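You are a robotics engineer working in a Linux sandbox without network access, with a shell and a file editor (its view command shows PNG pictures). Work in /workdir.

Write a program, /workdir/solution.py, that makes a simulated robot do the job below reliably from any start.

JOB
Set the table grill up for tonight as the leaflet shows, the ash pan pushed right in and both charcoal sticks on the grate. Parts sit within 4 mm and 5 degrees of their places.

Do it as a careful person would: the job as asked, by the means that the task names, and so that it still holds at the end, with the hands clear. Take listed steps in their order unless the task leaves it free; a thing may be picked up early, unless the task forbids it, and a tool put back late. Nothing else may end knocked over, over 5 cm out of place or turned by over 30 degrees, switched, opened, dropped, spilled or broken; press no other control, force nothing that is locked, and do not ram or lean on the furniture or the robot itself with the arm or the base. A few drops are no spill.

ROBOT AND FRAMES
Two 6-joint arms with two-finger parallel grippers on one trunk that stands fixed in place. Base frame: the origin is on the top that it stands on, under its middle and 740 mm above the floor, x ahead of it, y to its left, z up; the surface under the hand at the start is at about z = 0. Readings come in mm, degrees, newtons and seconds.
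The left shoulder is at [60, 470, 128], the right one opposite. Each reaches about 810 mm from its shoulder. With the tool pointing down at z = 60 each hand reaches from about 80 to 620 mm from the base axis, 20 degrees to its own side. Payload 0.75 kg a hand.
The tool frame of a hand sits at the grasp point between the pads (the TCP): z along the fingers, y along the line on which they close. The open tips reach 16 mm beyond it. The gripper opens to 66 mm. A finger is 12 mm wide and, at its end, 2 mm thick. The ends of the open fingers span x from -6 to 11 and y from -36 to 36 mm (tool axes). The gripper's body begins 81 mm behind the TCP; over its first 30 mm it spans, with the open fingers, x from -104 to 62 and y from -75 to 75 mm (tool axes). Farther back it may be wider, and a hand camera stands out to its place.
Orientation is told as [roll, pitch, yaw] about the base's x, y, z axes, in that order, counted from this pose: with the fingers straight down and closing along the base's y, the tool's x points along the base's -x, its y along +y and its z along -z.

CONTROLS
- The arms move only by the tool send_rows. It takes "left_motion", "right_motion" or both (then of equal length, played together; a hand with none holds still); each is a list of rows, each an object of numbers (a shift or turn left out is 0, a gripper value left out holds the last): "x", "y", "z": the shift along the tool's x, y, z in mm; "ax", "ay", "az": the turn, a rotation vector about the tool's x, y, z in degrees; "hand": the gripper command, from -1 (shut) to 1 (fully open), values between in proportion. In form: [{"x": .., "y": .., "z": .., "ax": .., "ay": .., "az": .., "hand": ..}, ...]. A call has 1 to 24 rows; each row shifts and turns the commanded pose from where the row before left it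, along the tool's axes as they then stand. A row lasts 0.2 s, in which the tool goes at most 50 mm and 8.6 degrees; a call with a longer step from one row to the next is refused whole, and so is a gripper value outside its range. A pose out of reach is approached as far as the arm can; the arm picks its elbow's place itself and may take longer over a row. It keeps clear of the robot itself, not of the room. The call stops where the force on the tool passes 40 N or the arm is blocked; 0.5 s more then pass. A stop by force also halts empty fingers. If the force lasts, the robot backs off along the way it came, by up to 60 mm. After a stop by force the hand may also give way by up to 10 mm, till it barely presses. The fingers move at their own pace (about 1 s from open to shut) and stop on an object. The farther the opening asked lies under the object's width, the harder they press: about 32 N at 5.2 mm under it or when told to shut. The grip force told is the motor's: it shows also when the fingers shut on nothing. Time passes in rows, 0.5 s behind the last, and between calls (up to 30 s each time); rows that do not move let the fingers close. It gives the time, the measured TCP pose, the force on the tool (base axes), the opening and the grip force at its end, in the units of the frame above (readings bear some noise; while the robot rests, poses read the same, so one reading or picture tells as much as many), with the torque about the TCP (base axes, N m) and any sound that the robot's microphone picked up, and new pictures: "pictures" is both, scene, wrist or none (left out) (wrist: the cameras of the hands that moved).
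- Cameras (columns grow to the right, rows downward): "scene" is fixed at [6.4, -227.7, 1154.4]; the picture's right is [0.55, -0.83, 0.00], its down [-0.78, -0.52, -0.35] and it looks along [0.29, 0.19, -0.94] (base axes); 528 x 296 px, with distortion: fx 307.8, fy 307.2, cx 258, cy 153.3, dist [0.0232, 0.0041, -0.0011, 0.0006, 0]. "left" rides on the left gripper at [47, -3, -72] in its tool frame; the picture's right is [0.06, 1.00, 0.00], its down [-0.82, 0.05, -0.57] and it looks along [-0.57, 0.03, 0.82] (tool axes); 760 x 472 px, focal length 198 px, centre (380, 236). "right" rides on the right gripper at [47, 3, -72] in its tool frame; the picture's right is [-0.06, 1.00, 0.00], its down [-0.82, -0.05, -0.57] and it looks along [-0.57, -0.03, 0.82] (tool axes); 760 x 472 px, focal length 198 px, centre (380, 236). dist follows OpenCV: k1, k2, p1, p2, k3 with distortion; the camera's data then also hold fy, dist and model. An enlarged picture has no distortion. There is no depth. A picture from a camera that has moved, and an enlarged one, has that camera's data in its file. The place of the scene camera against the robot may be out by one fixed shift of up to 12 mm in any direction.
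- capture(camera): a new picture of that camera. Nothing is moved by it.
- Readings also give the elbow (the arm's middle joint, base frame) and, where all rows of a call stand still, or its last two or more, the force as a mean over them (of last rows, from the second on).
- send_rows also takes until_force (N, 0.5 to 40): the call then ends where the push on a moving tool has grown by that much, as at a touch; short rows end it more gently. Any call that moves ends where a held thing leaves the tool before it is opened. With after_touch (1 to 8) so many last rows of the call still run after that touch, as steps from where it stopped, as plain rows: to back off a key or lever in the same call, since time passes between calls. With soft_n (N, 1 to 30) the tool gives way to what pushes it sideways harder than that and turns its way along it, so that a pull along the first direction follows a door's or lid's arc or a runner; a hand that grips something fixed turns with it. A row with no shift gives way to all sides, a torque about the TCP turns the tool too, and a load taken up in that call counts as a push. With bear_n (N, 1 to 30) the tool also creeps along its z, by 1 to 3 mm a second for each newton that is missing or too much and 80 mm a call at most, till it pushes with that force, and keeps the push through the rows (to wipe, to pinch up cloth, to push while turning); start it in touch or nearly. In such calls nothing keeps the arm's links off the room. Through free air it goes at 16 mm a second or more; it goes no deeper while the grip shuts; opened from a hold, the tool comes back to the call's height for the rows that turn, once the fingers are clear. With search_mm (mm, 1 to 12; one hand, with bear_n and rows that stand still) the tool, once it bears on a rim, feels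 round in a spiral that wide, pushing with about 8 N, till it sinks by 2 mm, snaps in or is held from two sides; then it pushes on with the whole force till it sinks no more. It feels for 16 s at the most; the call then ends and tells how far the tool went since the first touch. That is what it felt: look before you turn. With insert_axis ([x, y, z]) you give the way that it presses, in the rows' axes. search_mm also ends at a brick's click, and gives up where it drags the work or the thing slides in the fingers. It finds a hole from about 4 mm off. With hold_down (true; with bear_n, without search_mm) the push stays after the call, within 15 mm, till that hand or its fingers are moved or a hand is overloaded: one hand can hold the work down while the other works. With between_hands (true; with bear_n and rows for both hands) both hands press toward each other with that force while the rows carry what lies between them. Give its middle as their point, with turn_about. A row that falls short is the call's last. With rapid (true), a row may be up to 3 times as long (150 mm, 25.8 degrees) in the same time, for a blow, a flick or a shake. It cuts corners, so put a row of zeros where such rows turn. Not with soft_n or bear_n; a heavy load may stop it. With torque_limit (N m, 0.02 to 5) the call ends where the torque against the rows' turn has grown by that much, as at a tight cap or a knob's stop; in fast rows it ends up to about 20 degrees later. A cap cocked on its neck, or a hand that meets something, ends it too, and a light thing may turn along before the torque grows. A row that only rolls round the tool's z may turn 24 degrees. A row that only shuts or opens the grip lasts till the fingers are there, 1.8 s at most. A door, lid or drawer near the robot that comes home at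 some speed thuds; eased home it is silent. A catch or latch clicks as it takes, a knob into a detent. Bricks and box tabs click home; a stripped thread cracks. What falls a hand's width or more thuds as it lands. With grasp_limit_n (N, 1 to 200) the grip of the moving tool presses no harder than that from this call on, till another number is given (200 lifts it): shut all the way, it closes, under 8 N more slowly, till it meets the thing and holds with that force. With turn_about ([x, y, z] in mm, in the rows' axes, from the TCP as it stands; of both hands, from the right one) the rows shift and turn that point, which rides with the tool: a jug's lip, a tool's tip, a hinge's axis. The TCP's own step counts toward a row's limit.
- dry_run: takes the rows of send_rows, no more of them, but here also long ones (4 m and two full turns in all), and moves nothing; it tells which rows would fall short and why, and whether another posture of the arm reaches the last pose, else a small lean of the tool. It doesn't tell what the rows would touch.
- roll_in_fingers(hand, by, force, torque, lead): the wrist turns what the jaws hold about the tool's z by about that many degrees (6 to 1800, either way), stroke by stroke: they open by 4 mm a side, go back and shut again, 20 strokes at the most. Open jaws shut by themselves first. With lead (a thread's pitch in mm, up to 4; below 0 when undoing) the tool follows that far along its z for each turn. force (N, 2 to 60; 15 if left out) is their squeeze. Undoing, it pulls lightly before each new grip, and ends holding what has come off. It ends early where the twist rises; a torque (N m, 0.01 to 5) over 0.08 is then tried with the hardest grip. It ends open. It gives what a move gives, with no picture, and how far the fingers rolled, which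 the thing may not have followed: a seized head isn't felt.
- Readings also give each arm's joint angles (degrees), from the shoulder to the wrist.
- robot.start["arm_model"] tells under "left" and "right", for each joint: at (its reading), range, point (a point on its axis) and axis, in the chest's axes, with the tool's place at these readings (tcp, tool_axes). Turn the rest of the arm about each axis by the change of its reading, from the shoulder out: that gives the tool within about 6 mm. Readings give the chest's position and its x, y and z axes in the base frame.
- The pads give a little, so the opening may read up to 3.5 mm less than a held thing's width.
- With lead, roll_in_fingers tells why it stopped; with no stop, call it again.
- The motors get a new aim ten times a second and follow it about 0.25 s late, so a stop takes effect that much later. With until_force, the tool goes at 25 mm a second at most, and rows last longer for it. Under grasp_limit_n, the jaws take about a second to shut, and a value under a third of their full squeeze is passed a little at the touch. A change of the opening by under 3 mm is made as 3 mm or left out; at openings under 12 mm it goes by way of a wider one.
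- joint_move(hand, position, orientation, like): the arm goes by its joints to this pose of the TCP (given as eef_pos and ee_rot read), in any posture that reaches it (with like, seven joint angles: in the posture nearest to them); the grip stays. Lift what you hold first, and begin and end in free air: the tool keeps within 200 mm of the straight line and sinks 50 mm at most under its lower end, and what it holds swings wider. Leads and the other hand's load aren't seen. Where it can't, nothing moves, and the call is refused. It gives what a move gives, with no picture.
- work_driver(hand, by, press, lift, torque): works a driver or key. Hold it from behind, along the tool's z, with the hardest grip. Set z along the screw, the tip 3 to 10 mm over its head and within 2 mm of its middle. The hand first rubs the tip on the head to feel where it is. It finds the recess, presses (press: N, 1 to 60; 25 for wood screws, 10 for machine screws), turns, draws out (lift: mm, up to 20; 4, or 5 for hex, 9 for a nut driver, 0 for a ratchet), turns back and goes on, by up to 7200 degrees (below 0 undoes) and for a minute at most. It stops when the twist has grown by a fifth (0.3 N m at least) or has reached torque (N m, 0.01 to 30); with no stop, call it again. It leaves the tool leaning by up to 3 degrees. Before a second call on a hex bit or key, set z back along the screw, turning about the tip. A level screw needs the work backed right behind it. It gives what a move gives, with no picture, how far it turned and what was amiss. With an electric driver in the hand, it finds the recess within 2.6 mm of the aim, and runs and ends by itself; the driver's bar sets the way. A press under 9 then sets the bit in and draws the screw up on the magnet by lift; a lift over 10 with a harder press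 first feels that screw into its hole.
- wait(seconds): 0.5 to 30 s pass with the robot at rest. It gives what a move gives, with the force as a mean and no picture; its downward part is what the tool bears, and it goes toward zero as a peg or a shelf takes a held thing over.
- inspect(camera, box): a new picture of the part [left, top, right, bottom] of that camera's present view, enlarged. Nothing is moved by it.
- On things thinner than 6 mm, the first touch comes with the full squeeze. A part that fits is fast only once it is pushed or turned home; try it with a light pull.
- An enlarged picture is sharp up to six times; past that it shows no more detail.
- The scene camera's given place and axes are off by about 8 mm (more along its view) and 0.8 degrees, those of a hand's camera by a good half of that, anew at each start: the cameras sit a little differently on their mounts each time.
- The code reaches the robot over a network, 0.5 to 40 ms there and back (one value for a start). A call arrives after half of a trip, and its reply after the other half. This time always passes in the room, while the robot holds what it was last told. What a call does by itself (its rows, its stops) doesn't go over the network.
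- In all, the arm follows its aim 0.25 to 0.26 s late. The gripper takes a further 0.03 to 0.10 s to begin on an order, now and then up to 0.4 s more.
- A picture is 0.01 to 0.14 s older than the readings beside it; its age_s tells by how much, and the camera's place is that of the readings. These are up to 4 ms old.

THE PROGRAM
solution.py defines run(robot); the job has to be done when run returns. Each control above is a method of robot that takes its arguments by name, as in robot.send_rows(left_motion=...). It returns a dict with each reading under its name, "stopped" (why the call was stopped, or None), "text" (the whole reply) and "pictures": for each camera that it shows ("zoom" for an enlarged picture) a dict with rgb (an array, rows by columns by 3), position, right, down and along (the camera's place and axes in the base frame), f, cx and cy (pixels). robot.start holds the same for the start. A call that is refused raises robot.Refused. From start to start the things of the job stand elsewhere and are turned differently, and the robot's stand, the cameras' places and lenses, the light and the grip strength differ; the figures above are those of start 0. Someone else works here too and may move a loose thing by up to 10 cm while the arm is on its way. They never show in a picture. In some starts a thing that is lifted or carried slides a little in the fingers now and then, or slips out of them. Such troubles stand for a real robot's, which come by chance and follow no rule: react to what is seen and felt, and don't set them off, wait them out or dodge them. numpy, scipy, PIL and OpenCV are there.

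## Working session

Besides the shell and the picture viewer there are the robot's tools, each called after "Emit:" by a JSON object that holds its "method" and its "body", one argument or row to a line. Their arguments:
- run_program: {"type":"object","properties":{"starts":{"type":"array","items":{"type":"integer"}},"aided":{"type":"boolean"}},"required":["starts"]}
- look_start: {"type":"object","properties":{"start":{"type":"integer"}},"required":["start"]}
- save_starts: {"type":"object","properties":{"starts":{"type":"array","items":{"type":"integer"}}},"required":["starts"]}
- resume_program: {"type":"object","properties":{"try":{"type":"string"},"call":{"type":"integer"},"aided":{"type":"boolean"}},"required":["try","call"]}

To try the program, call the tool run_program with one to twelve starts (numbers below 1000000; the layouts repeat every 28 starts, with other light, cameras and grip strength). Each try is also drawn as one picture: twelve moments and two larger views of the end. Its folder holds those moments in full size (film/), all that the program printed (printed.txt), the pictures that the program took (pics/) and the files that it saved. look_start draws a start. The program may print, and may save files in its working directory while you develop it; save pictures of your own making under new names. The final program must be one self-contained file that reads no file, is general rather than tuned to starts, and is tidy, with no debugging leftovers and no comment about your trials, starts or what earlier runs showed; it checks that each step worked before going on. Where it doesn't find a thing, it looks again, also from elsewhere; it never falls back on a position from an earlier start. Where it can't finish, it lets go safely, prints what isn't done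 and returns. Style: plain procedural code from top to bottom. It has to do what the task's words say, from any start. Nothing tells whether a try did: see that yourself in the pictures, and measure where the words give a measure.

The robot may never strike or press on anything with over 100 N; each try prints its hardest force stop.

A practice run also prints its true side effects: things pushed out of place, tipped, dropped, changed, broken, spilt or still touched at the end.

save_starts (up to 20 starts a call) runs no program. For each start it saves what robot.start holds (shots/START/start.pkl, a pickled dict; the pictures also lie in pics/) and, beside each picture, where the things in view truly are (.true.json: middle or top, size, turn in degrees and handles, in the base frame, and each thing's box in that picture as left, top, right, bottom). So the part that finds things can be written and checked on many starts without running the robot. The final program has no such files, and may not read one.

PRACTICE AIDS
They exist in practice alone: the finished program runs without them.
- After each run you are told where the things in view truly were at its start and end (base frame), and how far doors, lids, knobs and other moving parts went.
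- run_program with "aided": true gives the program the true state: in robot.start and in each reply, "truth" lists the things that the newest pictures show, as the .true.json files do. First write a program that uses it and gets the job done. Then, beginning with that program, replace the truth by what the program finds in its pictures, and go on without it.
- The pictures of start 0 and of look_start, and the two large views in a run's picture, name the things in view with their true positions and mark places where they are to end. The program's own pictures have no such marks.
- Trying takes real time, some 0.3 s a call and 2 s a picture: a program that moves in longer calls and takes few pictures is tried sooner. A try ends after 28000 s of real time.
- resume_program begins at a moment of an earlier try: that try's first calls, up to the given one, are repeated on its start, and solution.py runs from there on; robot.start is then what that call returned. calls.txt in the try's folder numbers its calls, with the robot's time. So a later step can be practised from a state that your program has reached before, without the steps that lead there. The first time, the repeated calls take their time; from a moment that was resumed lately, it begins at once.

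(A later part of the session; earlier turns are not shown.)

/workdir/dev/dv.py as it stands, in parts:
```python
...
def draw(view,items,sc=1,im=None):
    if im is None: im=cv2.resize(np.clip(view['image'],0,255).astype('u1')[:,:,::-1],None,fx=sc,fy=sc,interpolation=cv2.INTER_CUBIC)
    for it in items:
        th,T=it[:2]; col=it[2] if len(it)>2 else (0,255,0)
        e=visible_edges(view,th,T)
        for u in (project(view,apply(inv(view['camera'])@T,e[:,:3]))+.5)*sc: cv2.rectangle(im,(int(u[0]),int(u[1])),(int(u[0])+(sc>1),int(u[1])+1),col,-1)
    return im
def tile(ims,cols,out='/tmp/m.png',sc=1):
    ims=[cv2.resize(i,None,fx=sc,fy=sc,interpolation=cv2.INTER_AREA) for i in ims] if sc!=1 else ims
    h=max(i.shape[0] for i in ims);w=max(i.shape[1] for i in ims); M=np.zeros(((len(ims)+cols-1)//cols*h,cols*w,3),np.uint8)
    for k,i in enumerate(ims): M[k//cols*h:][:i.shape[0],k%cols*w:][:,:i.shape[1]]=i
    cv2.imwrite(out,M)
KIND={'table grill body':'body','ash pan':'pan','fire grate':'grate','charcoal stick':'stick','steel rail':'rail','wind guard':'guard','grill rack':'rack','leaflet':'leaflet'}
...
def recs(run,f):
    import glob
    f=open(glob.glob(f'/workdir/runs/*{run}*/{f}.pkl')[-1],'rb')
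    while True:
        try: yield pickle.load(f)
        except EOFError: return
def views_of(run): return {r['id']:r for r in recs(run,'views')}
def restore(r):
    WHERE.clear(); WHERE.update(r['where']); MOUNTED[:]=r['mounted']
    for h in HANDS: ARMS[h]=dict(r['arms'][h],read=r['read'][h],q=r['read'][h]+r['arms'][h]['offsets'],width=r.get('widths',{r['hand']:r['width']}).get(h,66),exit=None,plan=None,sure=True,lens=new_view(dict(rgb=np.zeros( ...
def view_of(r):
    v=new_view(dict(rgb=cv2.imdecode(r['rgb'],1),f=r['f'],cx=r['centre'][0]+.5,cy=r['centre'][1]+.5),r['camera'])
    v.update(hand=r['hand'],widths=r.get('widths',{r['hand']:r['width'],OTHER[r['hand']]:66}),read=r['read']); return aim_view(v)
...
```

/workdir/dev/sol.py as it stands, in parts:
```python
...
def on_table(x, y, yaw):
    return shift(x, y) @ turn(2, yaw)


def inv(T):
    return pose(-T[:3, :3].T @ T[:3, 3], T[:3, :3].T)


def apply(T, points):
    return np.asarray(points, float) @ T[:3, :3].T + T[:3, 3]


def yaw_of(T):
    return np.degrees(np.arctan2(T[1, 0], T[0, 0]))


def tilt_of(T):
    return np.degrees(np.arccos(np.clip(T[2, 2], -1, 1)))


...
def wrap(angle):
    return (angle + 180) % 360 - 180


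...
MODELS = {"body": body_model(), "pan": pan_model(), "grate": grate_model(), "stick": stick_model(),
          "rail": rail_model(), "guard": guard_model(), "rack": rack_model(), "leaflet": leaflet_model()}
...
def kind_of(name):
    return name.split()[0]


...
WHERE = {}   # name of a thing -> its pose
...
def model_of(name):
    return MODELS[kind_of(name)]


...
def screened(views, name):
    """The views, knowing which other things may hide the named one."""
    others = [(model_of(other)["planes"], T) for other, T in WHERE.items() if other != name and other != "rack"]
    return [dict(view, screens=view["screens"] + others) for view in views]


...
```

```bash
cd /workdir/dev; cat show.py dv.py; tail -qn1 ../runs/023_*/log.txt
```

```text
# show.py RUN id id ... [l,t,r,b] [raw]: overlays
from dv import *
V=views_of(sys.argv[1]); F=list(recs(sys.argv[1],'fits')); ims=[]; crop=[a for a in sys.argv[2:] if ',' in a]
for i in [int(a) for a in sys.argv[2:] if a.isdigit()]:
    sc=2 if crop else 1; restore(V[i]); v=view_of(V[i]); im=draw(v,[],sc)
    for r in F:
        if r['id']==i and 'raw' not in sys.argv:
            WHERE.clear(); WHERE.update(r['where'])
            v['camera']=r['camera']; im=draw(screened([v],r['name'])[0],[(model_of(r['name']),r['fit']['pose'],(0,255,0) if r['name']!='body' else (255,0,255))],sc,im)
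    if crop: l,t,rr,b=map(int,crop[0].split(',')); im=im[2*t:2*b,2*l:2*rr].copy()
    cv2.putText(im,str(i),(5,20),0,.7,(0,255,255),2); ims.append(im)
tile(ims,min(len(ims),3 if len(ims)!=4 else 2),sc=.7 if len(ims)>2 and not crop else 1)
from sol import *
import pickle,json,time,sys
np.set_printoptions(precision=2,suppress=True,linewidth=170)
def unpack(p):
    if p is None: return None
    p=dict(p); p['rgb']=cv2.imdecode(p['rgb'],1); return p
def read_pose(r,h): return pose(r[h+'_eef_pos'],Rotation.from_euler('xyz',r[h+'_ee_rot'],degrees=True).as_matrix())@DOWN
def draw(view,items,sc=1,im=None):
    if im is None: im=cv2.resize(np.clip(view['image'],0,255).astype('u1')[:,:,::-1],None,fx=sc,fy=sc,interpolation=cv2.INTER_CUBIC)
    for it in items:
        th,T=it[:2]; col=it[2] if len(it)>2 else (0,255,0)
        e=visible_edges(view,th,T)
        for u in (project(view,apply(inv(view['camera'])@T,e[:,:3]))+.5)*sc: cv2.rectangle(im,(int(u[0]),int(u[1])),(int(u[0])+(sc>1),int(u[1])+1),col,-1)
    return im
def tile(ims,cols,out='/tmp/m.png',sc=1):
    ims=[cv2.resize(i,None,fx=sc,fy=sc,interpolation=cv2.INTER_AREA) for i in ims] if sc!=1 else ims
    h=max(i.shape[0] for i in ims);w=max(i.shape[1] for i in ims); M=np.zeros(((len(ims)+cols-1)//cols*h,cols*w,3),np.uint8)
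    for k,i in enumerate(ims): M[k//cols*h:][:i.shape[0],k%cols*w:][:,:i.shape[1]]=i
    cv2.imwrite(out,M)
KIND={'table grill body':'body','ash pan':'pan','fire grate':'grate','charcoal stick':'stick','steel rail':'rail','wind guard':'guard','grill rack':'rack','leaflet':'leaflet'}
def true_pose(t):
    T=on_table(*t['centre'][:2],t['yaw'])
    return T@shift(y=34) if t['name']=='grill rack' else T
def load_survey(run):
    truth,V=pickle.load(open(f'/workdir/runs/{run}/survey.pkl','rb'))
    WHERE.clear()
    for h in HANDS: ARMS[h]=dict(offsets=np.zeros(6),mount=camera_mount(h),holds=None,read=V[0]['read'][h],width=66)
    views=[]
    for v in V:
        w=new_view(unpack(v['picture']),None); w.update(hand=v['hand'],read=v['read'],width=v['width'],tag=v.get('tag')); views.append(w)
    for h in HANDS: ARMS[h]['mount']=ARMS[h]['fitted mount']=fit_mount(h,[v for v in views if v['hand']==h][:4])
    for v in views: aim_view(v)
    T={}
    for t in truth:
        k=KIND[t['name']]; P=true_pose(t)
        if any(kind_of(n)==k and apart(P,Q)[0]<8 for n,Q in T.items()): continue
        T[k if k not in('stick','rail') else k+' %d'%(1+sum(kind_of(n)==k for n in T))]=P
    return T,views
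def calibrated(run):
    T,views=load_survey(run); _,W,A=pickle.load(open('/workdir/dev/sv1.pkl','rb'))[run]
    WHERE.update(W); ARMS.update(A)
    for v in views: aim_view(v)
    return T,views
def layout_of(start):
    import glob
    T={}
    for st in (start%28,start%28+28):
      for p in sorted(glob.glob(f'/workdir/shots/{st}/**/*.true.json',recursive=True)):
        d=json.load(open(p)); d=d if isinstance(d,list) else d.get('things',d.get('truth'))
        for t in d:
            if t['name'] not in KIND: continue
            k=KIND[t['name']]; P=true_pose(t)
            if any(kind_of(n)==k and apart(P,Q)[0]<8 for n,Q in T.items()): continue
            T[k if k not in('stick','rail') else k+' %d'%(1+sum(kind_of(n)==k for n in T))]=P
    if 'leaflet' not in T: T['leaflet']=on_table(680,T['body'][1,3]+400,-90)
    return T
def recs(run,f):
    import glob
    f=open(glob.glob(f'/workdir/runs/*{run}*/{f}.pkl')[-1],'rb')
    while True:
        try: yield pickle.load(f)
        except EOFError: return
def views_of(run): return {r['id']:r for r in recs(run,'views')}
def restore(r):
    WHERE.clear(); WHERE.update(r['where']); MOUNTED[:]=r['mounted']
    for h in HANDS: ARMS[h]=dict(r['arms'][h],read=r['read'][h],q=r['read'][h]+r['arms'][h]['offsets'],width=r.get('widths',{r['hand']:r['width']}).get(h,66),exit=None,plan=None,sure=True,lens=new_view(dict(rgb=np.zeros((472,760,3)),f=198.2,cx=380,cy=236),None))
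def view_of(r):
    v=new_view(dict(rgb=cv2.imdecode(r['rgb'],1),f=r['f'],cx=r['centre'][0]+.5,cy=r['centre'][1]+.5),r['camera'])
    v.update(hand=r['hand'],widths=r.get('widths',{r['hand']:r['width'],OTHER[r['hand']]:66}),read=r['read']); return aim_view(v)
def truth_str(r,names=None): return '; '.join('%s %s y%d t%d'%(KIND[t['name']],[int(x) for x in t['centre']],t['yaw'],t['tilt']) for t in r['truth'] or [] if t['name'] in KIND and (not names or KIND[t['name']] in names))
680 t1700 cpu 190.979783285 279
836 t1501 cpu 146.453264026 299
197 t382 cpu 61.55755784 301
726 t1481 cpu 141.74636628800002 299
952 t1702 cpu 163.08242464100002 301
964 t1701 cpu 167.204182349 299
1023 t1704 cpu 163.203625791 299
938 t1707 cpu 171.785315849 278
```

```bash
cd /workdir/dev; export OMP_NUM_THREADS=1 OPENBLAS_NUM_THREADS=1; python3 show.py 023_start131 76 78 raw; cp /tmp/m.png /tmp/m1.png;  python3 show.py 023_start131 76 78; python3 -c "
import cv2,numpy as np
cv2.imwrite('/tmp/m.png',np.vstack([cv2.imread('/tmp/m1.png'),cv2.imread('/tmp/m.png')]))"
```

```text
(no output)
```

View /tmp/m.png

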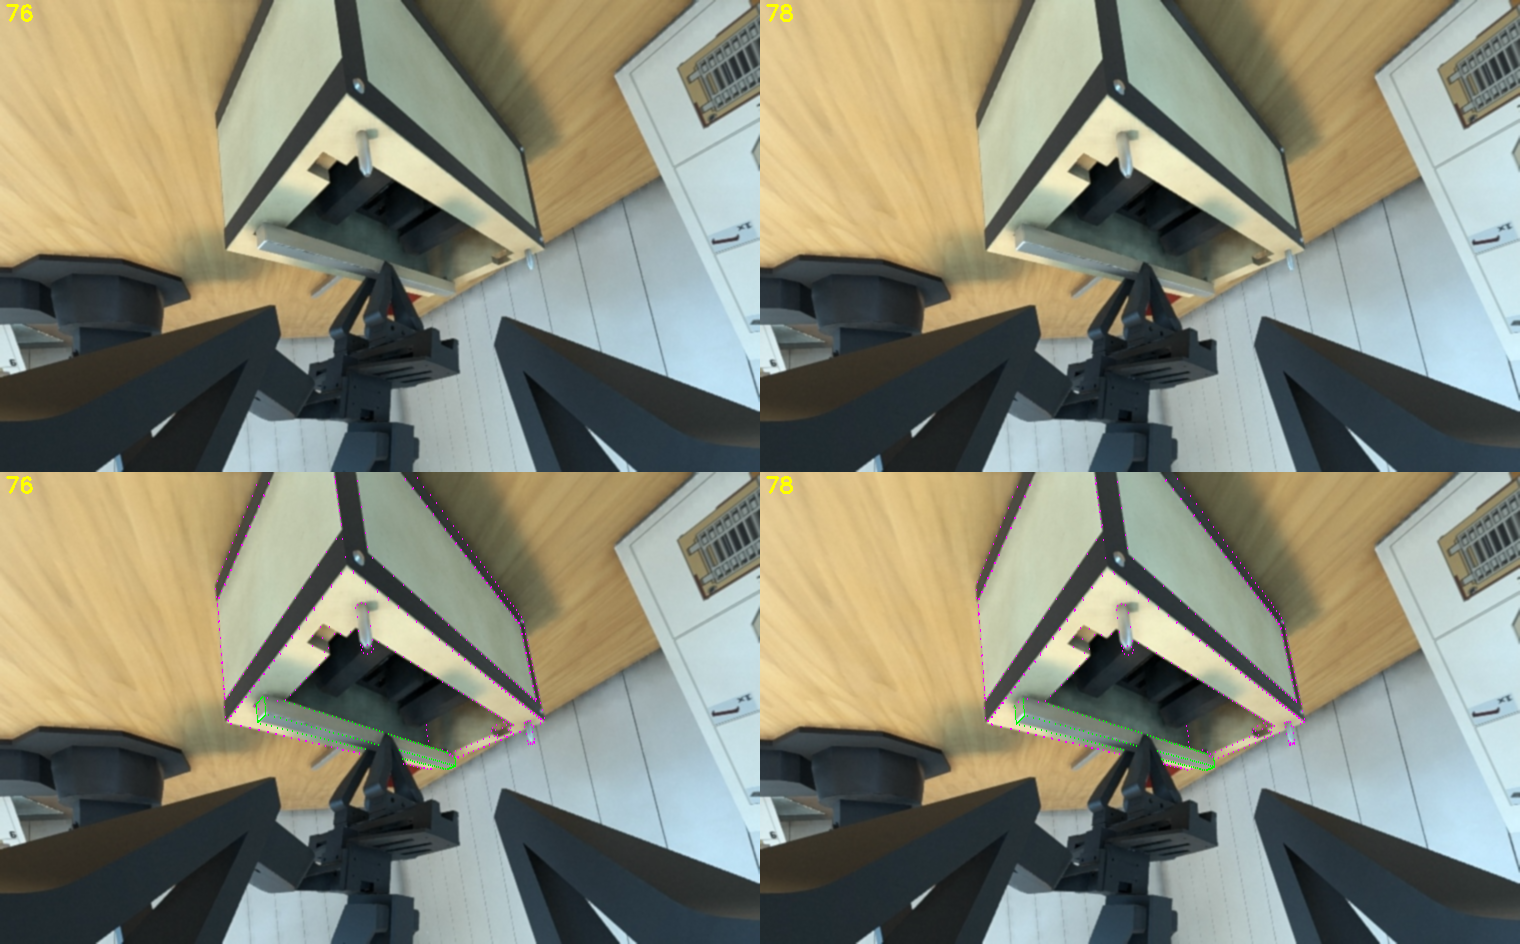

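```bash
cd /workdir/dev; export OMP_NUM_THREADS=1 OPENBLAS_NUM_THREADS=1; cat > cmp.py <<'E'
# cmp.py RUN kind [first last]: estimate vs truth in the body's frame for load fits
from dv import *
V=views_of(sys.argv[1]); kind=sys.argv[2]; lo,hi=(int(sys.argv[3]),int(sys.argv[4])) if len(sys.argv)>3 else (0,1e9)
np.set_printoptions(precision=1,suppress=True,linewidth=200)
CEN={'rail':(0,0,7),'pan':(0,-0.9,16.5),'guard':(0,0,30),'rack':(0,-34,12),'grate':(0,0,19.5),'stick':(0,0,15.6)}
for r in recs(sys.argv[1],'fits'):
    if kind_of(r['name'])!=kind or not lo<=r['id']<=hi: continue
    v=V[r['id']]; tr=v['truth'] or []
    b=[t for t in tr if KIND.get(t['name'])=='body']; 
    if not b: continue
    Bt=on_table(*b[0]['centre'][:2],b[0]['yaw']); est=inv(r['where']['body'])@r['fit']['pose']; c=apply(est,CEN[kind])
    if np.abs(c[:2]).max()>260: continue
    ts=[(apply(inv(Bt),t['centre']),wrap(t['yaw']-b[0]['yaw']),t['tilt']) for t in tr if KIND.get(t['name'])==kind]
    if not ts: continue
    t=min(ts,key=lambda t:np.linalg.norm(t[0]-c))
    print(r['id'],r['tag'],r['hand'][0],'holds' if r['holds'] else '', 'f%.0f'%v['f'],'m%.2f'%r['fit']['match'],'est',c,'yaw%.1f tilt%.1f'%(yaw_of(est),tilt_of(est)),'true',t[0],'yaw%.1f tilt%.1f'%t[1:],'err',c-t[0])
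E
python3 cmp.py 023_start131 rail 73 126; python3 - <<'E'
from dv import *
V=views_of('023_start131'); print(V[76]['truth'][:3])
E
```

```text
73 load r holds f198 m0.94 est [ -0.7 -37.  164.3] yaw-0.6 tilt3.8 true [  1.3 -37.  164. ] yaw-1.0 tilt4.0 err [-2.1 -0.   0.3]
74 load l  f277 m0.84 est [  3.3 -39.5 163. ] yaw-0.4 tilt3.7 true [  1.3 -37.  164. ] yaw-1.0 tilt4.0 err [ 1.9 -2.6 -1. ]
75 load l  f296 m0.85 est [ -0.8 -37.6 136.1] yaw-0.2 tilt0.2 true [ -2.9 -34.3 137. ] yaw-1.0 tilt1.0 err [ 2.1 -3.2 -0.9]
76 load l  f300 m0.84 est [  0.7 -36.1 130.9] yaw0.4 tilt1.0 true [ -1.4 -32.7 132. ] yaw0.0 tilt0.0 err [ 2.1 -3.4 -1.1]
77 load l  f298 m0.83 est [ -0.4 -37.4 135.4] yaw0.1 tilt0.0 true [ -2.9 -34.3 136. ] yaw0.0 tilt0.0 err [ 2.5 -3.1 -0.6]
78 load l  f300 m0.83 est [  0.  -37.6 130.8] yaw0.4 tilt0.9 true [ -2.9 -34.3 132. ] yaw0.0 tilt0.0 err [ 2.9 -3.3 -1.2]
79 load l  f298 m0.81 est [ -2.3 -35.4 135.9] yaw0.0 tilt0.1 true [ -4.9 -31.9 137. ] yaw0.0 tilt0.0 err [ 2.6 -3.5 -1.1]
80 load l  f302 m0.85 est [ -0.1 -35.6 130.6] yaw0.3 tilt0.9 true [ -2.7 -32.1 132. ] yaw0.0 tilt0.0 err [ 2.6 -3.5 -1.4]
81 load l  f299 m0.91 est [  1.  -41.1 134.4] yaw0.4 tilt4.9 true [ -2.5 -35.3 137. ] yaw-1.0 tilt1.0 err [ 3.5 -5.8 -2.6]
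82 load l  f302 m0.88 est [  0.3 -38.9 129.2] yaw-0.1 tilt0.7 true [ -4.2 -33.7 132. ] yaw-1.0 tilt5.0 err [ 4.5 -5.2 -2.8]
83 load l  f298 m0.90 est [  0.4 -37.6 136.1] yaw-0.2 tilt0.1 true [ -4.  -31.5 139. ] yaw-1.0 tilt4.0 err [ 4.3 -6.1 -2.9]
84 load l  f302 m0.88 est [  1.2 -36.3 128.8] yaw0.4 tilt0.7 true [ -3.4 -30.2 132. ] yaw-1.0 tilt4.0 err [ 4.6 -6.  -3.2]
85 load l  f299 m0.90 est [ -1.7 -37.6 136.2] yaw0.2 tilt0.3 true [ -6.6 -30.4 139. ] yaw-1.0 tilt4.0 err [ 4.8 -7.2 -2.8]
86 load l  f302 m0.89 est [ -0.5 -36.9 128.5] yaw0.3 tilt0.9 true [ -5.6 -30.  132. ] yaw-1.0 tilt4.0 err [ 5.1 -6.9 -3.5]
87 load l  f299 m0.87 est [  0.4 -35.9 134.9] yaw0.4 tilt0.2 true [ -5.  -28.7 139. ] yaw-1.0 tilt4.0 err [ 5.5 -7.2 -4.1]
88 load l  f302 m0.89 est [  1.2 -35.4 128.1] yaw-0.1 tilt0.9 true [ -4.1 -28.4 132. ] yaw-2.0 tilt4.0 err [ 5.3 -7.1 -3.9]
89 load l  f298 m0.91 est [ -2.2 -40.7 137.8] yaw0.3 tilt0.3 true [ -7.7 -32.9 142. ] yaw-2.0 tilt4.0 err [ 5.5 -7.8 -4.2]
90 load l  f301 m0.88 est [ -0.6 -39.  127.8] yaw-0.0 tilt1.2 true [ -6.2 -31.3 132. ] yaw-2.0 tilt4.0 err [ 5.6 -7.7 -4.2]
92 load r holds f198 m0.44 est [ -54.8 -157.5   49.6] yaw152.8 tilt26.4 true [ -53.8 -169.5   67. ] yaw152.0 tilt4.0 err [ -1.   12.  -17.4]
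93 observe r  f198 m0.87 est [ -60.4 -156.2    6. ] yaw153.6 tilt0.0 true [ -60.7 -157.2    7. ] yaw153.0 tilt0.0 err [ 0.3  1.  -1. ]
101 observe r  f198 m0.91 est [ -60.7 -158.2    5.1] yaw153.2 tilt0.2 true [ -60.7 -157.2    7. ] yaw153.0 tilt0.0 err [-0.  -1.  -1.9]
103 observe r  f198 m0.91 est [ -60.6 -156.8    5. ] yaw153.6 tilt0.1 true [ -60.7 -157.2    7. ] yaw153.0 tilt0.0 err [ 0.1  0.4 -2. ]
104 observe r  f198 m0.85 est [ -60.4 -156.7    5.3] yaw153.6 tilt0.3 true [ -60.7 -157.2    7. ] yaw153.0 tilt0.0 err [ 0.3  0.5 -1.7]
105 observe r  f198 m0.84 est [ -60.7 -156.5    5.6] yaw153.6 tilt0.3 true [ -60.7 -157.2    7. ] yaw153.0 tilt0.0 err [-0.   0.7 -1.4]
106 load r holds f198 m0.86 est [ -58.1 -157.4   55.9] yaw153.7 tilt2.6 true [ -60.1 -155.9   63. ] yaw153.0 tilt0.0 err [ 2.  -1.5 -7.1]
107 load r holds f198 m0.95 est [  0.3 -37.8 162.4] yaw-0.3 tilt3.6 true [  3.6 -37.2 162. ] yaw0.0 tilt2.0 err [-3.3 -0.6  0.4]
108 load l  f341 m0.86 est [  7.3 -42.3 160.4] yaw0.8 tilt3.4 true [  3.6 -37.2 162. ] yaw0.0 tilt2.0 err [ 3.7 -5.1 -1.6]
109 load l  f342 m0.90 est [  1.1 -38.7 135.1] yaw0.5 tilt0.3 true [ -2.3 -33.  138. ] yaw-1.0 tilt2.0 err [ 3.4 -5.7 -2.9]
110 load l  f341 m0.87 est [  0.5 -37.1 129.1] yaw0.3 tilt1.1 true [ -3.4 -30.2 132. ] yaw-1.0 tilt3.0 err [ 3.9 -6.8 -2.9]
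111 load l  f341 m0.89 est [ -0.3 -37.6 134.7] yaw0.2 tilt0.1 true [ -4.3 -30.6 138. ] yaw-1.0 tilt2.0 err [ 4.  -7.1 -3.3]
112 load l  f341 m0.88 est [  0.2 -36.5 128.7] yaw0.2 tilt1.2 true [ -4.7 -29.6 132. ] yaw-1.0 tilt3.0 err [ 4.9 -6.9 -3.3]
113 load l  f342 m0.90 est [  1.5 -36.5 135.3] yaw0.1 tilt0.3 true [ -3.8 -29.3 139. ] yaw-2.0 tilt2.0 err [ 5.3 -7.2 -3.7]
114 load l  f341 m0.88 est [ -0.6 -35.9 128.5] yaw0.2 tilt1.2 true [ -5.  -28.7 132. ] yaw-2.0 tilt3.0 err [ 4.4 -7.2 -3.5]
115 load l  f341 m0.91 est [ -0.2 -39.2 134. ] yaw0.1 tilt0.2 true [ -4.9 -31.9 137. ] yaw-2.0 tilt2.0 err [ 4.7 -7.3 -3. ]
116 load l  f341 m0.89 est [  1.  -39.7 124.4] yaw-0.1 tilt0.9 true [ -4.  -31.5 128. ] yaw-2.0 tilt3.0 err [ 5.  -8.2 -3.6]
117 load l  f341 m0.91 est [  0.8 -35.1 136.3] yaw-0.2 tilt0.1 true [ -4.8 -26.5 140. ] yaw-2.0 tilt2.0 err [ 5.6 -8.6 -3.7]
118 load l  f340 m0.89 est [  0.7 -35.2 128.1] yaw-0.0 tilt1.2 true [ -4.5 -27.4 132. ] yaw-2.0 tilt3.0 err [ 5.1 -7.7 -3.9]
119 load l  f340 m0.85 est [  0.3 -38.7 139. ] yaw-0.1 tilt0.3 true [ -5.6 -30.  143. ] yaw-2.0 tilt3.0 err [ 5.9 -8.7 -4. ]
120 load l  f340 m0.89 est [ -1.7 -37.3 128. ] yaw0.2 tilt1.2 true [ -6.9 -29.4 132. ] yaw-2.0 tilt3.0 err [ 5.2 -7.9 -4. ]
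121 load l  f340 m0.87 est [  0.6 -35.  137.7] yaw0.2 tilt0.3 true [ -4.8 -26.5 141. ] yaw-2.0 tilt3.0 err [ 5.4 -8.5 -3.3]
122 load l  f340 m0.91 est [  0.9 -34.4 128.2] yaw0.1 tilt1.2 true [ -4.8 -26.5 132. ] yaw-2.0 tilt3.0 err [ 5.8 -7.9 -3.8]
123 load l  f340 m0.87 est [  0.5 -38.6 138.7] yaw-0.3 tilt0.3 true [ -4.3 -30.6 142. ] yaw-2.0 tilt3.0 err [ 4.8 -8.  -3.3]
124 load l  f340 m0.91 est [ -0.8 -38.8 128. ] yaw-0.0 tilt1.1 true [ -6.6 -30.4 132. ] yaw-2.0 tilt3.0 err [ 5.7 -8.4 -4. ]
126 load r holds f198 m0.47 est [ -35.5 -153.7   38.5] yaw158.1 tilt30.4 true [ -29.6 -165.6   67. ] yaw158.0 tilt3.0 err [ -5.9  11.9 -28.5]
[{'name': 'table grill body', 'centre': [389.0, -56.0, 73.0], 'size': [250.0, 150.0, 146.0], 'yaw': -21.0, 'tilt': 0, 'foot_top_z': [0.0, 146.0]}, {'name': 'ash pan', 'centre': [377.0, -85.0, 45.0], 'size': [120.0, 149.0, 34.0], 'yaw': -21.0, 'tilt': 0, 'foot_top_z': [28.0, 62.0]}, {'name': 'fire grate', 'centre': [389.0, -56.0, 78.0], 'size': [200.0, 100.0, 40.0], 'yaw': 159.0, 'tilt': 0, 'foot_top_z': [58.0, 98.0]}]
```

```bash
cd /workdir/dev; export OMP_NUM_THREADS=1 OPENBLAS_NUM_THREADS=1; python3 - <<'E'
from dv import *
V=views_of('023_start131'); F=list(recs('023_start131','fits')); ims=[]
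for i in (76,84):
  for raw in (1,0):
    restore(V[i]); v=view_of(V[i]); im=draw(v,[],4)
    for r in F:
        if r['id']==i and not raw and r['name']!='body':
            WHERE.clear(); WHERE.update(r['where']); v['camera']=r['camera']
            im=draw(screened([v],r['name'])[0],[(model_of(r['name']),r['fit']['pose'],(0,255,0)),(MODELS['body'],WHERE['body'],(255,0,255))],4,im)
    ims.append(im[4*190:4*310,4*230:4*480])
tile(ims,2,sc=.9)
E
```

```text
(no output)
```

View /tmp/m.png

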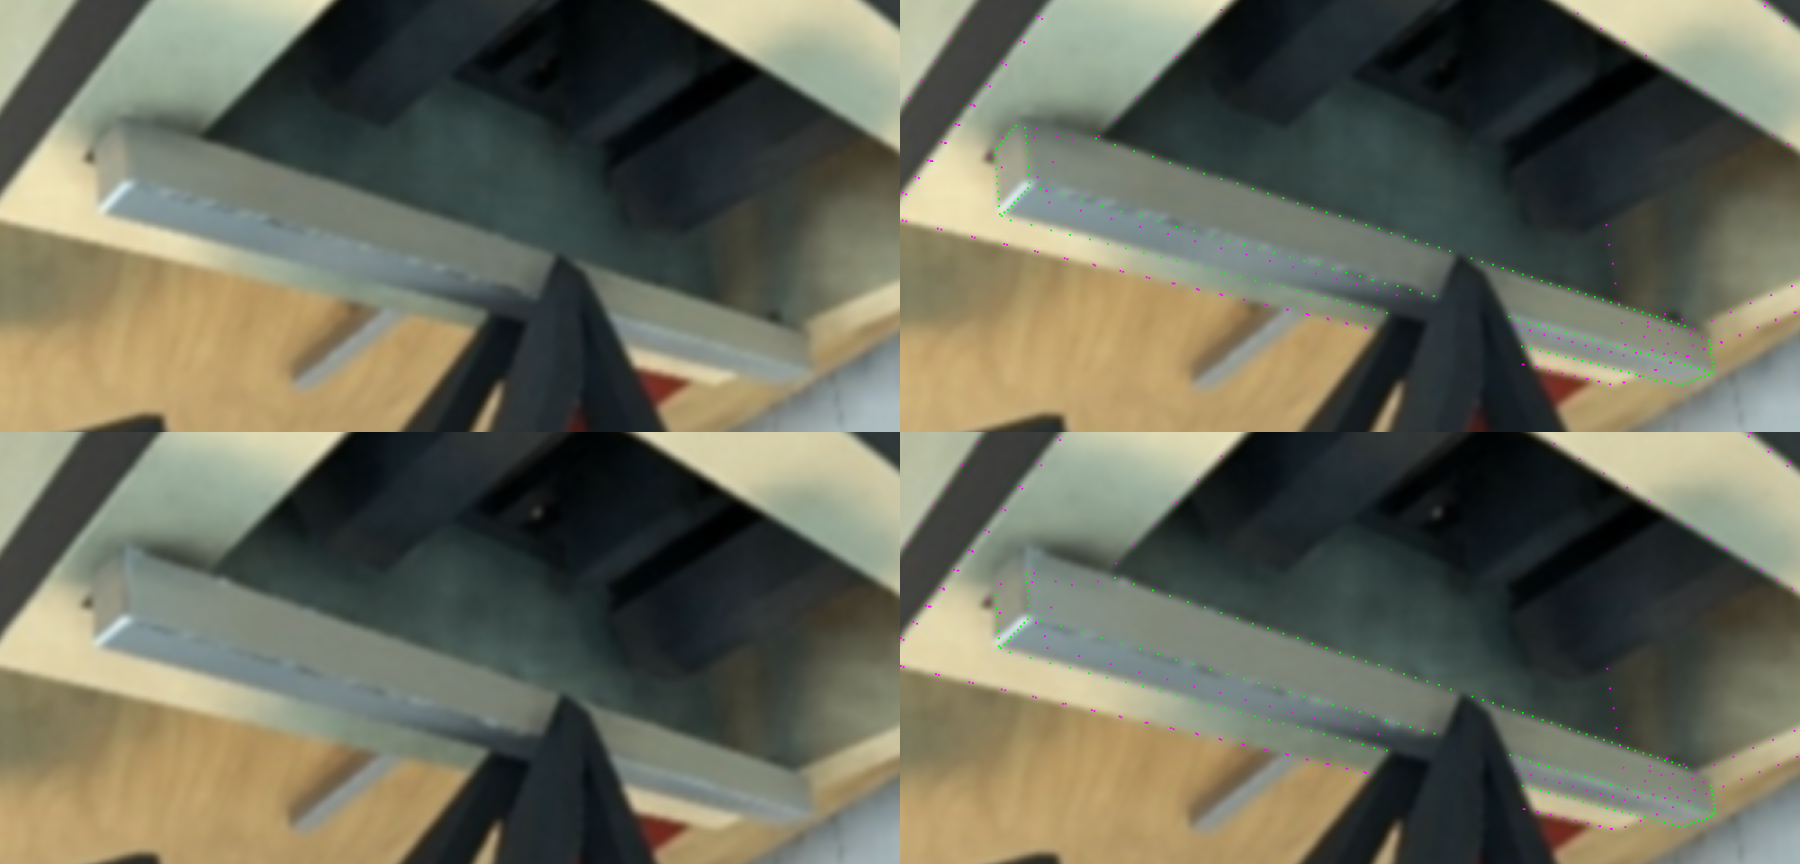

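```bash
cd /workdir/runs; for s in 129 135 138; do echo == $s; grep -n -B7 -A1 "STOP" 023_start$s/log.txt | cut -c1-260 | grep -v "observe body" | head -48; done
```

```text
== 129
94-144 t298 ease [ -3.2  -8.7 -10.3  -0.5   0.3   2.3] [-4.8  6.8 30.8]
96-145 t298 load pan #38 0.81/0.74/34 [-1.7  0.7  3.2  1.  -4.1  1.5]
97-145 t298 down pan 2 [  1.2   4.2 -11.1  -0.7   3.7   0.7] 8.1
99-147 t301 load pan #39 0.85/0.81/32 [-1.   0.  -2.1 -2.4 -4.6  1.2]
100-151 t305 settled pan [ -3.2   6.4 -12.6   1.3   1.8  -0.2]
101:152 t307 STOP stopped in row 5 (left hand): the force on the tool passed its limit at 40 N (the readings are from after the stop); the commanded pose is now the measured one time: 306.7 | left_eef_pos: [459.9, 320.9, 52.3] | left_ee_rot: [19.3, -0.4, -76.8
102-152 t307 TROUBLE the left arm was stopped in row 5 (left hand): the force on the tool passed its limit at 40 N (the readings are from after the stop)
--
175-245 t465 load pan #64 0.98/0.98/40 [-0.5  0.2  1.4  1.4 -2.2  1.3]
176-245 t465 down pan 2 [ 2.4  8.3 -2.9 -0.8  2.  -0.8] 9.6
178-247 t467 load pan #65 0.92/0.88/46 [ 0.4  0.3  2.1  2.  -0.8  0.2]
179-251 t470 settled pan [-1.7 -0.  -3.1  0.3  0.4 -0.2]
180-252 t472 ease [ -2.2 -15.5  -7.1  -0.4   0.1  -0.6] [-26.8  15.9  20. ]
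181:253 t474 STOP stopped in row 5 (left hand): the force on the tool passed its limit at 40 N (the readings are from after the stop); the commanded pose is now the measured one time: 473.5 | left_eef_pos: [466.7, 314.0, 50.0] | left_ee_rot: [-1.7, -3.4, -73.8
182-253 t474 TROUBLE the left arm was stopped in row 5 (left hand): the force on the tool passed its limit at 40 N (the readings are from after the stop)
--
237-340 t660 ease [-1.6 -6.8 -1.8 -0.   0.1 -0.1] [-0.9  4.4 14. ]
239-341 t661 load pan #92 0.94/0.93/57 [ 2.4 -0.3 11.4  1.6 -2.1 -0.5]
240-341 t661 down pan 0 [  0.3   2.8 -11.7  -1.6   1.9   0.4] 6.8
242-343 t663 load pan #93 0.93/0.91/56 [-0.1 -0.   0.4 -0.5 -2.   0.2]
243-347 t667 settled pan [-0.4  2.9 -4.1  0.4  0.4 -0.1]
244:348 t668 STOP stopped in row 4 (left hand): the force on the tool passed its limit at 40 N (the readings are from after the stop); the commanded pose is now the measured one time: 668.3 | left_eef_pos: [466.6, 315.2, 46.7] | left_ee_rot: [3.8, -12.0, -74.6
245-348 t668 TROUBLE the left arm was stopped in row 4 (left hand): the force on the tool passed its limit at 40 N (the readings are from after the stop)
== 135
78-120 t264 ease [-10.3  12.4  -4.4   1.4  -0.3   0.5] [ -4.1 -26.6  19.5]
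80-121 t265 load pan #34 0.87/0.81/79 [-1.  -0.2  1.9  0.6  0.2  0.3]
81-121 t265 down pan 2 [-1.8 12.4 -2.8  0.6 -1.   0.2] 12.8
83-123 t267 load pan #35 0.84/0.80/80 [0.6 0.2 0.7 0.2 0.2 0. ]
84-127 t270 settled pan [-3.1 -1.1 -3.8 -0.5  0.2 -0. ]
85:128 t272 STOP stopped in row 5 (right hand): the force on the tool passed its limit at 40 N (the readings are from after the stop); the commanded pose is now the measured one time: 272.2 | left_eef_pos: [287.2, 30.7, 226.3] | left_ee_rot: [-8.7, 41.7, 57.8]
86-128 t272 TROUBLE the right arm was stopped in row 5 (right hand): the force on the tool passed its limit at 40 N (the readings are from after the stop)
--
422-537 t903 load pan #136 0.90/0.87/77 [-2.2 -0.3  1.2  0.4 -0.   0.7]
423-537 t903 down pan 6 [-2.   7.9 -3.1  0.7 -0.6  0.1] 8.5
425-539 t905 load pan #137 0.84/0.77/110 [ 0.8 -0.7 -0.1 -0.3  0.1 -0.5]
426-543 t908 settled pan [-2.4 -0.5 -1.7 -0.5  0.1  1.5]
427-544 t910 ease [-7.4  9.1 -6.3  0.6  0.4  0.5] [ -7.5 -29.2  21.6]
428-545 t911 ease [-7.6  9.  -6.2  0.6  0.3  0.6] [ -4.5 -28.8  27.5]
429:546 t913 STOP stopped in row 4 (right hand): the force on the tool passed its limit at 41 N (the readings are from after the stop); the commanded pose is now the measured one time: 912.9 | left_eef_pos: [248.8, -0.8, 245.0] | left_ee_rot: [27.2, -4.0, -165
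430-546 t913 TROUBLE the right arm was stopped in row 4 (right hand): the force on the tool passed its limit at 41 N (the readings are from after the stop)
--
491-627 t1068 ease [-6.   3.5 -2.6  0.   0.2  0.8] [ 2.5 -7.6 16.1]
493-628 t1069 load pan #160 0.89/0.83/116 [-2.  -2.9  8.8  1.9  3.   0.6]
494-628 t1069 down pan 1 [-2.2  4.1 -9.7 -1.9 -2.8  0.2] 7.7
496-630 t1071 load pan #161 0.77/0.72/132 [-0.5  0.3 -0.6 -0.  -0.2  0.5]
497-634 t1075 settled pan [ 0.9 -2.2 -4.7 -0.7  0.1  0.6]
498:635 t1076 STOP stopped in row 5 (right hand): the force on the tool passed its limit at 41 N (the readings are from after the stop); the commanded pose is now the measured one time: 1076.4 | left_eef_pos: [252.7, 9.4, 238.1] | left_ee_rot: [32.0, 2.8, -179
499-635 t1076 TROUBLE the right arm was stopped in row 5 (right hand): the force on the tool passed its limit at 41 N (the readings are from after the stop)
== 138
159-229 t417 ease [ -5.6  -7.7 -15.9  -1.9   3.   -1.8] [-4.5  1.5 26.7]
161-230 t418 load pan #60 0.84/0.77/69 [ 2.2  0.3 -1.  -1.4 -2.4 -1.1]
162-230 t418 down pan 5 [  1.  -11.4 -17.5  -1.7   4.   -0.5] -6.1
164-232 t421 load pan #61 0.86/0.76/99 [ 2.2  6.  -7.5 -3.3 -1.2 -1. ]
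165-236 t425 settled pan [ -5.3  -7.1 -13.5  -2.1   2.3  -0.6]
166:237 t427 STOP stopped in row 5 (right hand): the force on the tool passed its limit at 40 N (the readings are from after the stop); the commanded pose is now the measured one time: 426.8 | left_eef_pos: [372.5, -32.9, 224.4] | left_ee_rot: [-27.7, 27.6, 20
167-237 t427 TROUBLE the right arm was stopped in row 5 (right hand): the force on the tool passed its limit at 40 N (the readings are from after the stop)
```

```bash
cd /workdir/dev; export OMP_NUM_THREADS=1 OPENBLAS_NUM_THREADS=1; python3 cmp.py 023_start129 pan 20 40; echo; python3 cmp.py 023_start135 pan 20 36; echo;  python3 cmp.py 023_start138 pan 40 62; echo; python3 cmp.py 023_start118 pan 10 45
```

```text
29 load l holds f198 m0.86 est [  -0.6 -173.7   48.1] yaw-0.0 tilt0.7 true [   0.4 -176.8   48. ] yaw1.0 tilt1.0 err [-1.   3.1  0.1]
30 load r  f327 m0.83 est [  -1.4 -175.8   50.1] yaw0.0 tilt0.8 true [  -0.6 -176.6   49. ] yaw1.0 tilt1.0 err [-0.8  0.8  1.1]
31 load r  f330 m0.81 est [  -0.5 -154.4   48.5] yaw0.2 tilt0.2 true [   0.5 -154.6   47. ] yaw1.0 tilt1.0 err [-1.   0.2  1.5]
32 load r  f330 m0.93 est [  1.9 -87.8  51.8] yaw-0.9 tilt0.9 true [   1.1 -100.1   47. ] yaw1.0 tilt1.0 err [ 0.8 12.4  4.8]
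33 load r  f329 m0.85 est [ -1.  -45.2  50.1] yaw-0.1 tilt4.1 true [ -1.  -57.4  46. ] yaw1.0 tilt1.0 err [ 0.  12.2  4.1]
34 load r  f329 m0.74 est [ -2.5 -28.4  52. ] yaw-0.3 tilt3.7 true [ -2.7 -41.   45. ] yaw0.0 tilt1.0 err [ 0.3 12.6  7. ]
35 load r  f328 m0.91 est [  2.8 -44.2  55.1] yaw-1.1 tilt6.4 true [  1.3 -55.7  45. ] yaw1.0 tilt0.0 err [ 1.6 11.5 10.1]
36 load r  f327 m0.86 est [ -2.4 -34.5  53.2] yaw-0.6 tilt2.8 true [ -2.6 -47.1  47. ] yaw0.0 tilt3.0 err [ 0.2 12.6  6.2]
37 load r  f328 m0.86 est [  2.7 -40.5  59.2] yaw-0.1 tilt5.3 true [  0.8 -51.6  47. ] yaw3.0 tilt3.0 err [ 1.9 11.1 12.2]
38 load r  f327 m0.81 est [ -2.3 -34.8  56.5] yaw-0.7 tilt3.8 true [ -3.3 -45.   47. ] yaw0.0 tilt3.0 err [ 1.  10.2  9.5]
39 load r  f327 m0.85 est [ -1.9 -35.2  56.6] yaw0.0 tilt2.8 true [ -2.3 -45.1  47. ] yaw0.0 tilt3.0 err [0.4 9.9 9.6]

25 load r holds f198 m0.81 est [  -0.7 -172.8   47.6] yaw0.4 tilt0.6 true [  -0.7 -175.7   48. ] yaw1.0 tilt0.0 err [ 0.   2.9 -0.4]
26 load l  f293 m0.77 est [  -1.5 -175.8   46.6] yaw-0.1 tilt1.0 true [  -0.7 -175.7   47. ] yaw1.0 tilt1.0 err [-0.8 -0.1 -0.4]
27 load l  f293 m0.78 est [   0.3 -153.8   48.3] yaw0.2 tilt0.4 true [   0.1 -153.2   49. ] yaw1.0 tilt1.0 err [ 0.1 -0.6 -0.7]
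28 load l  f294 m0.72 est [   1.2 -100.6   47.7] yaw0.1 tilt0.8 true [   0.9 -100.3   49. ] yaw1.0 tilt1.0 err [ 0.4 -0.3 -1.3]
29 load l  f294 m0.92 est [  2.6 -40.8  49.7] yaw-0.1 tilt1.9 true [ -0.5 -42.2  49. ] yaw1.0 tilt1.0 err [3.1 1.4 0.7]
30 load l  f294 m0.89 est [  2.6 -30.8  47. ] yaw-0.4 tilt0.4 true [  0.6 -31.8  46. ] yaw0.0 tilt2.0 err [2. 1. 1.]
31 load l  f294 m0.83 est [  2.3 -42.6  52.1] yaw-0.6 tilt3.6 true [ -2.6 -44.5  47. ] yaw0.0 tilt2.0 err [4.9 1.9 5.1]
32 load l  f294 m0.87 est [  2.7 -38.3  52.2] yaw-0.4 tilt5.0 true [ -2.8 -34.7  46. ] yaw1.0 tilt1.0 err [ 5.5 -3.6  6.2]
33 load l  f294 m0.89 est [  2.6 -39.1  52.7] yaw-0.3 tilt2.5 true [ -2.9 -40.1  48. ] yaw0.0 tilt3.0 err [5.5 0.9 4.7]
34 load l  f293 m0.87 est [  2.1 -42.6  48.3] yaw-0.2 tilt1.2 true [ -2.2 -43.6  46. ] yaw0.0 tilt1.0 err [4.3 1.  2.3]
35 load l  f293 m0.84 est [  2.5 -43.4  51.6] yaw-1.0 tilt1.2 true [ -2.2 -43.6  48. ] yaw-1.0 tilt3.0 err [4.7 0.2 3.6]

41 load r holds f198 m0.78 est [  -1.1 -172.3   49.3] yaw0.4 tilt0.5 true [  -2.3 -174.5   48. ] yaw0.0 tilt0.0 err [1.2 2.2 1.3]
42 load l  f308 m0.77 est [  -0.5 -173.1   48.9] yaw0.6 tilt0.7 true [  -1.9 -173.2   49. ] yaw0.0 tilt0.0 err [ 1.5  0.1 -0.1]
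43 load l  f321 m0.76 est [   0.  -155.6   47.7] yaw-0.1 tilt0.4 true [  -1.5 -154.8   49. ] yaw-1.0 tilt0.0 err [ 1.5 -0.7 -1.3]
44 load l  f325 m0.74 est [   2.3 -148.6   46.2] yaw-1.0 tilt1.7 true [   2.3 -148.5   47. ] yaw0.0 tilt3.0 err [ 0.  -0.1 -0.8]
45 load l  f316 m0.74 est [  -4.7 -152.5   52.6] yaw0.1 tilt0.4 true [  -5.1 -153.7   53. ] yaw1.0 tilt2.0 err [ 0.4  1.3 -0.4]
46 load l  f324 m0.68 est [  -1.3 -147.4   46.4] yaw-0.8 tilt1.8 true [  -0.8 -149.1   49. ] yaw0.0 tilt5.0 err [-0.5  1.7 -2.6]
47 load l  f318 m0.74 est [  -2.1 -154.3   57.9] yaw0.7 tilt7.7 true [  -1.  -154.9   56. ] yaw1.0 tilt6.0 err [-1.   0.6  1.9]
48 load l  f322 m0.77 est [  -0.9 -100.8   49.3] yaw0.4 tilt1.7 true [ -0.7 -99.8  49. ] yaw1.0 tilt3.0 err [-0.2 -0.9  0.3]
49 load l  f322 m0.87 est [  0.8 -40.5  46.1] yaw0.0 tilt1.8 true [ -1.4 -40.8  48. ] yaw1.0 tilt2.0 err [ 2.2  0.3 -1.9]
50 load l  f322 m0.89 est [  0.8 -39.3  43.8] yaw0.5 tilt0.6 true [ -1.2 -40.3  46. ] yaw0.0 tilt1.0 err [ 2.   1.  -2.2]
51 load l  f321 m0.90 est [ -0.8 -42.3  46.4] yaw-0.5 tilt0.9 true [ -2.9 -43.5  49. ] yaw-1.0 tilt2.0 err [ 2.2  1.1 -2.6]
52 load l  f321 m0.83 est [ -0.6 -21.8  56.6] yaw0.3 tilt6.3 true [ -2.1 -40.8  48. ] yaw0.0 tilt2.0 err [ 1.6 19.   8.6]
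53 load l  f321 m0.81 est [ -0.9 -22.5  60.7] yaw0.2 tilt2.7 true [ -3.  -58.2  48. ] yaw0.0 tilt2.0 err [ 2.1 35.7 12.7]
54 load l  f321 m0.79 est [ -1.7 -22.3  61.2] yaw0.7 tilt5.1 true [  1.  -59.5  47. ] yaw0.0 tilt2.0 err [-2.8 37.2 14.2]
55 load l  f320 m0.76 est [ -1.1 -22.4  64.3] yaw1.1 tilt3.9 true [  0.5 -73.4  47. ] yaw1.0 tilt4.0 err [-1.6 51.  17.3]
56 load l  f320 m0.79 est [ -2.  -21.9  60.4] yaw0.4 tilt6.3 true [  2.4 -79.1  44. ] yaw-1.0 tilt12.0 err [-4.4 57.2 16.4]
57 load l  f320 m0.81 est [ -2.  -22.1  61.6] yaw0.5 tilt5.6 true [  2.7 -88.1  43. ] yaw-1.0 tilt10.0 err [-4.7 65.9 18.6]
58 load l  f320 m0.83 est [ -2.3 -21.8  60.7] yaw-0.1 tilt5.0 true [  2.2 -87.2  44. ] yaw0.0 tilt9.0 err [-4.5 65.4 16.7]
59 load l  f320 m0.92 est [ -2.1 -22.8  62.4] yaw0.1 tilt3.7 true [  0.1 -91.7  44. ] yaw0.0 tilt7.0 err [-2.2 68.9 18.4]
60 load l  f320 m0.84 est [ -2.1 -19.5  62.9] yaw0.4 tilt4.3 true [ -0.4 -90.8  44. ] yaw1.0 tilt7.0 err [-1.7 71.3 18.9]
61 load l  f320 m0.86 est [ -2.2 -23.3  64.1] yaw0.1 tilt2.5 true [ -1.1 -98.   45. ] yaw1.0 tilt5.0 err [-1.1 74.7 19.1]

19 load r holds f198 m0.81 est [ 23.6 223.4  69.7] yaw34.4 tilt0.5 true [ 26.6 219.8  68. ] yaw34.0 tilt2.0 err [-3.   3.6  1.7]
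20 observe r  f198 m0.81 est [ 27.4 218.1  16.5] yaw34.5 tilt0.2 true [ 29.2 216.6  17. ] yaw34.0 tilt0.0 err [-1.8  1.4 -0.5]
21 observe l  f198 m0.86 est [ 26.5 219.9  18.9] yaw34.5 tilt0.7 true [ 29.2 216.6  17. ] yaw34.0 tilt0.0 err [-2.7  3.3  1.9]
22 observe l  f198 m0.82 est [ 26.5 220.2  19.1] yaw34.3 tilt0.7 true [ 29.2 216.6  17. ] yaw34.0 tilt0.0 err [-2.7  3.5  2.1]
23 observe l  f198 m0.83 est [ 26.8 220.   19.3] yaw34.3 tilt0.6 true [ 29.2 216.6  17. ] yaw34.0 tilt0.0 err [-2.3  3.4  2.3]
24 load l holds f198 m0.78 est [ 26.6 219.1  73.9] yaw34.2 tilt0.5 true [ 28.3 216.2  71. ] yaw34.0 tilt0.0 err [-1.7  2.9  2.9]
25 load l holds f198 m0.77 est [   0.2 -173.4   48.5] yaw-0.3 tilt0.2 true [  -0.8 -175.8   49. ] yaw-1.0 tilt1.0 err [ 1.   2.4 -0.5]
26 load r  f379 m0.81 est [  -1.2 -175.8   48.5] yaw-0.1 tilt1.1 true [  -2.1 -175.3   50. ] yaw-1.0 tilt1.0 err [ 0.9 -0.4 -1.5]
27 load r  f398 m0.79 est [  -1.7 -153.3   49.1] yaw0.1 tilt0.3 true [  -2.4 -153.4   50. ] yaw-1.0 tilt1.0 err [ 0.7  0.1 -0.9]
28 load r  f414 m0.77 est [  -0.5 -101.2   47.7] yaw-0.3 tilt0.1 true [  -1.4 -101.1   49. ] yaw-1.0 tilt1.0 err [ 0.9 -0.1 -1.3]
29 load r  f414 m0.85 est [  1.6 -43.3  49.3] yaw-0.6 tilt2.4 true [  0.2 -43.   49. ] yaw-1.0 tilt0.0 err [ 1.4 -0.3  0.3]
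30 load r  f414 m0.92 est [ -2.4 -26.3  48.3] yaw-0.0 tilt1.1 true [ -3.6 -32.6  46. ] yaw0.0 tilt1.0 err [1.1 6.3 2.3]
31 load r  f415 m0.86 est [  3.1 -47.6  45.2] yaw-0.6 tilt7.5 true [  0.  -47.4  46. ] yaw0.0 tilt1.0 err [ 3.  -0.2 -0.8]
32 load r  f414 m0.95 est [ -2.2 -25.2  50.7] yaw-0.0 tilt4.0 true [ -3.2 -33.5  48. ] yaw0.0 tilt5.0 err [1.  8.2 2.7]
33 load r  f414 m0.86 est [  3.4 -49.   48. ] yaw-0.6 tilt2.4 true [  1.8 -48.8  48. ] yaw-1.0 tilt3.0 err [ 1.6 -0.2 -0. ]
34 load r  f414 m0.87 est [ -1.9 -36.3  51.3] yaw-0.2 tilt4.0 true [ -3.2 -33.5  50. ] yaw0.0 tilt7.0 err [ 1.3 -2.9  1.3]
35 load r  f414 m0.94 est [ -2.6 -25.5  53.8] yaw-0.1 tilt1.8 true [ -2.7 -34.4  48. ] yaw0.0 tilt5.0 err [0.2 8.9 5.8]
36 load r  f414 m0.64 est [ -4.9 -27.8  37.6] yaw0.1 tilt6.9 true [ -3.1 -47.8  50. ] yaw-1.0 tilt10.0 err [ -1.8  19.9 -12.4]
37 load r  f414 m0.70 est [  0.3 -41.5  34.6] yaw2.6 tilt10.2 true [  2.4 -59.6  48. ] yaw2.0 tilt6.0 err [ -2.1  18.  -13.4]
38 load r  f414 m0.85 est [ -2.2 -25.3  55.3] yaw0.2 tilt4.0 true [ -1.7 -46.   49. ] yaw1.0 tilt5.0 err [-0.5 20.7  6.3]
39 load r  f413 m0.81 est [ -2.8 -27.4  41.1] yaw0.3 tilt6.1 true [  0.9 -63.6  48. ] yaw-2.0 tilt6.0 err [-3.8 36.1 -6.9]
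40 load r  f413 m0.87 est [ -3.1 -27.3  37.4] yaw0.1 tilt3.0 true [ -0.3 -75.2  45. ] yaw-3.0 tilt12.0 err [-2.8 47.9 -7.6]
41 load r  f413 m0.72 est [  2.4 -29.   19.5] yaw0.5 tilt16.1 true [  2.5 -88.2  46. ] yaw0.0 tilt4.0 err [ -0.1  59.2 -26.5]
42 load r  f413 m0.64 est [ -2.5 -25.8  51. ] yaw0.4 tilt0.3 true [  1.7 -86.4  45. ] yaw-1.0 tilt5.0 err [-4.1 60.6  6. ]
43 load r  f412 m0.74 est [ -2.7 -27.2  35.5] yaw0.7 tilt2.3 true [   2.5 -104.8   42. ] yaw-1.0 tilt8.0 err [-5.2 77.5 -6.5]
44 load r  f413 m0.89 est [ -3.2 -27.3  36.1] yaw0.2 tilt1.7 true [   1.5 -107.4   41. ] yaw-1.0 tilt8.0 err [-4.7 80.1 -4.9]
```

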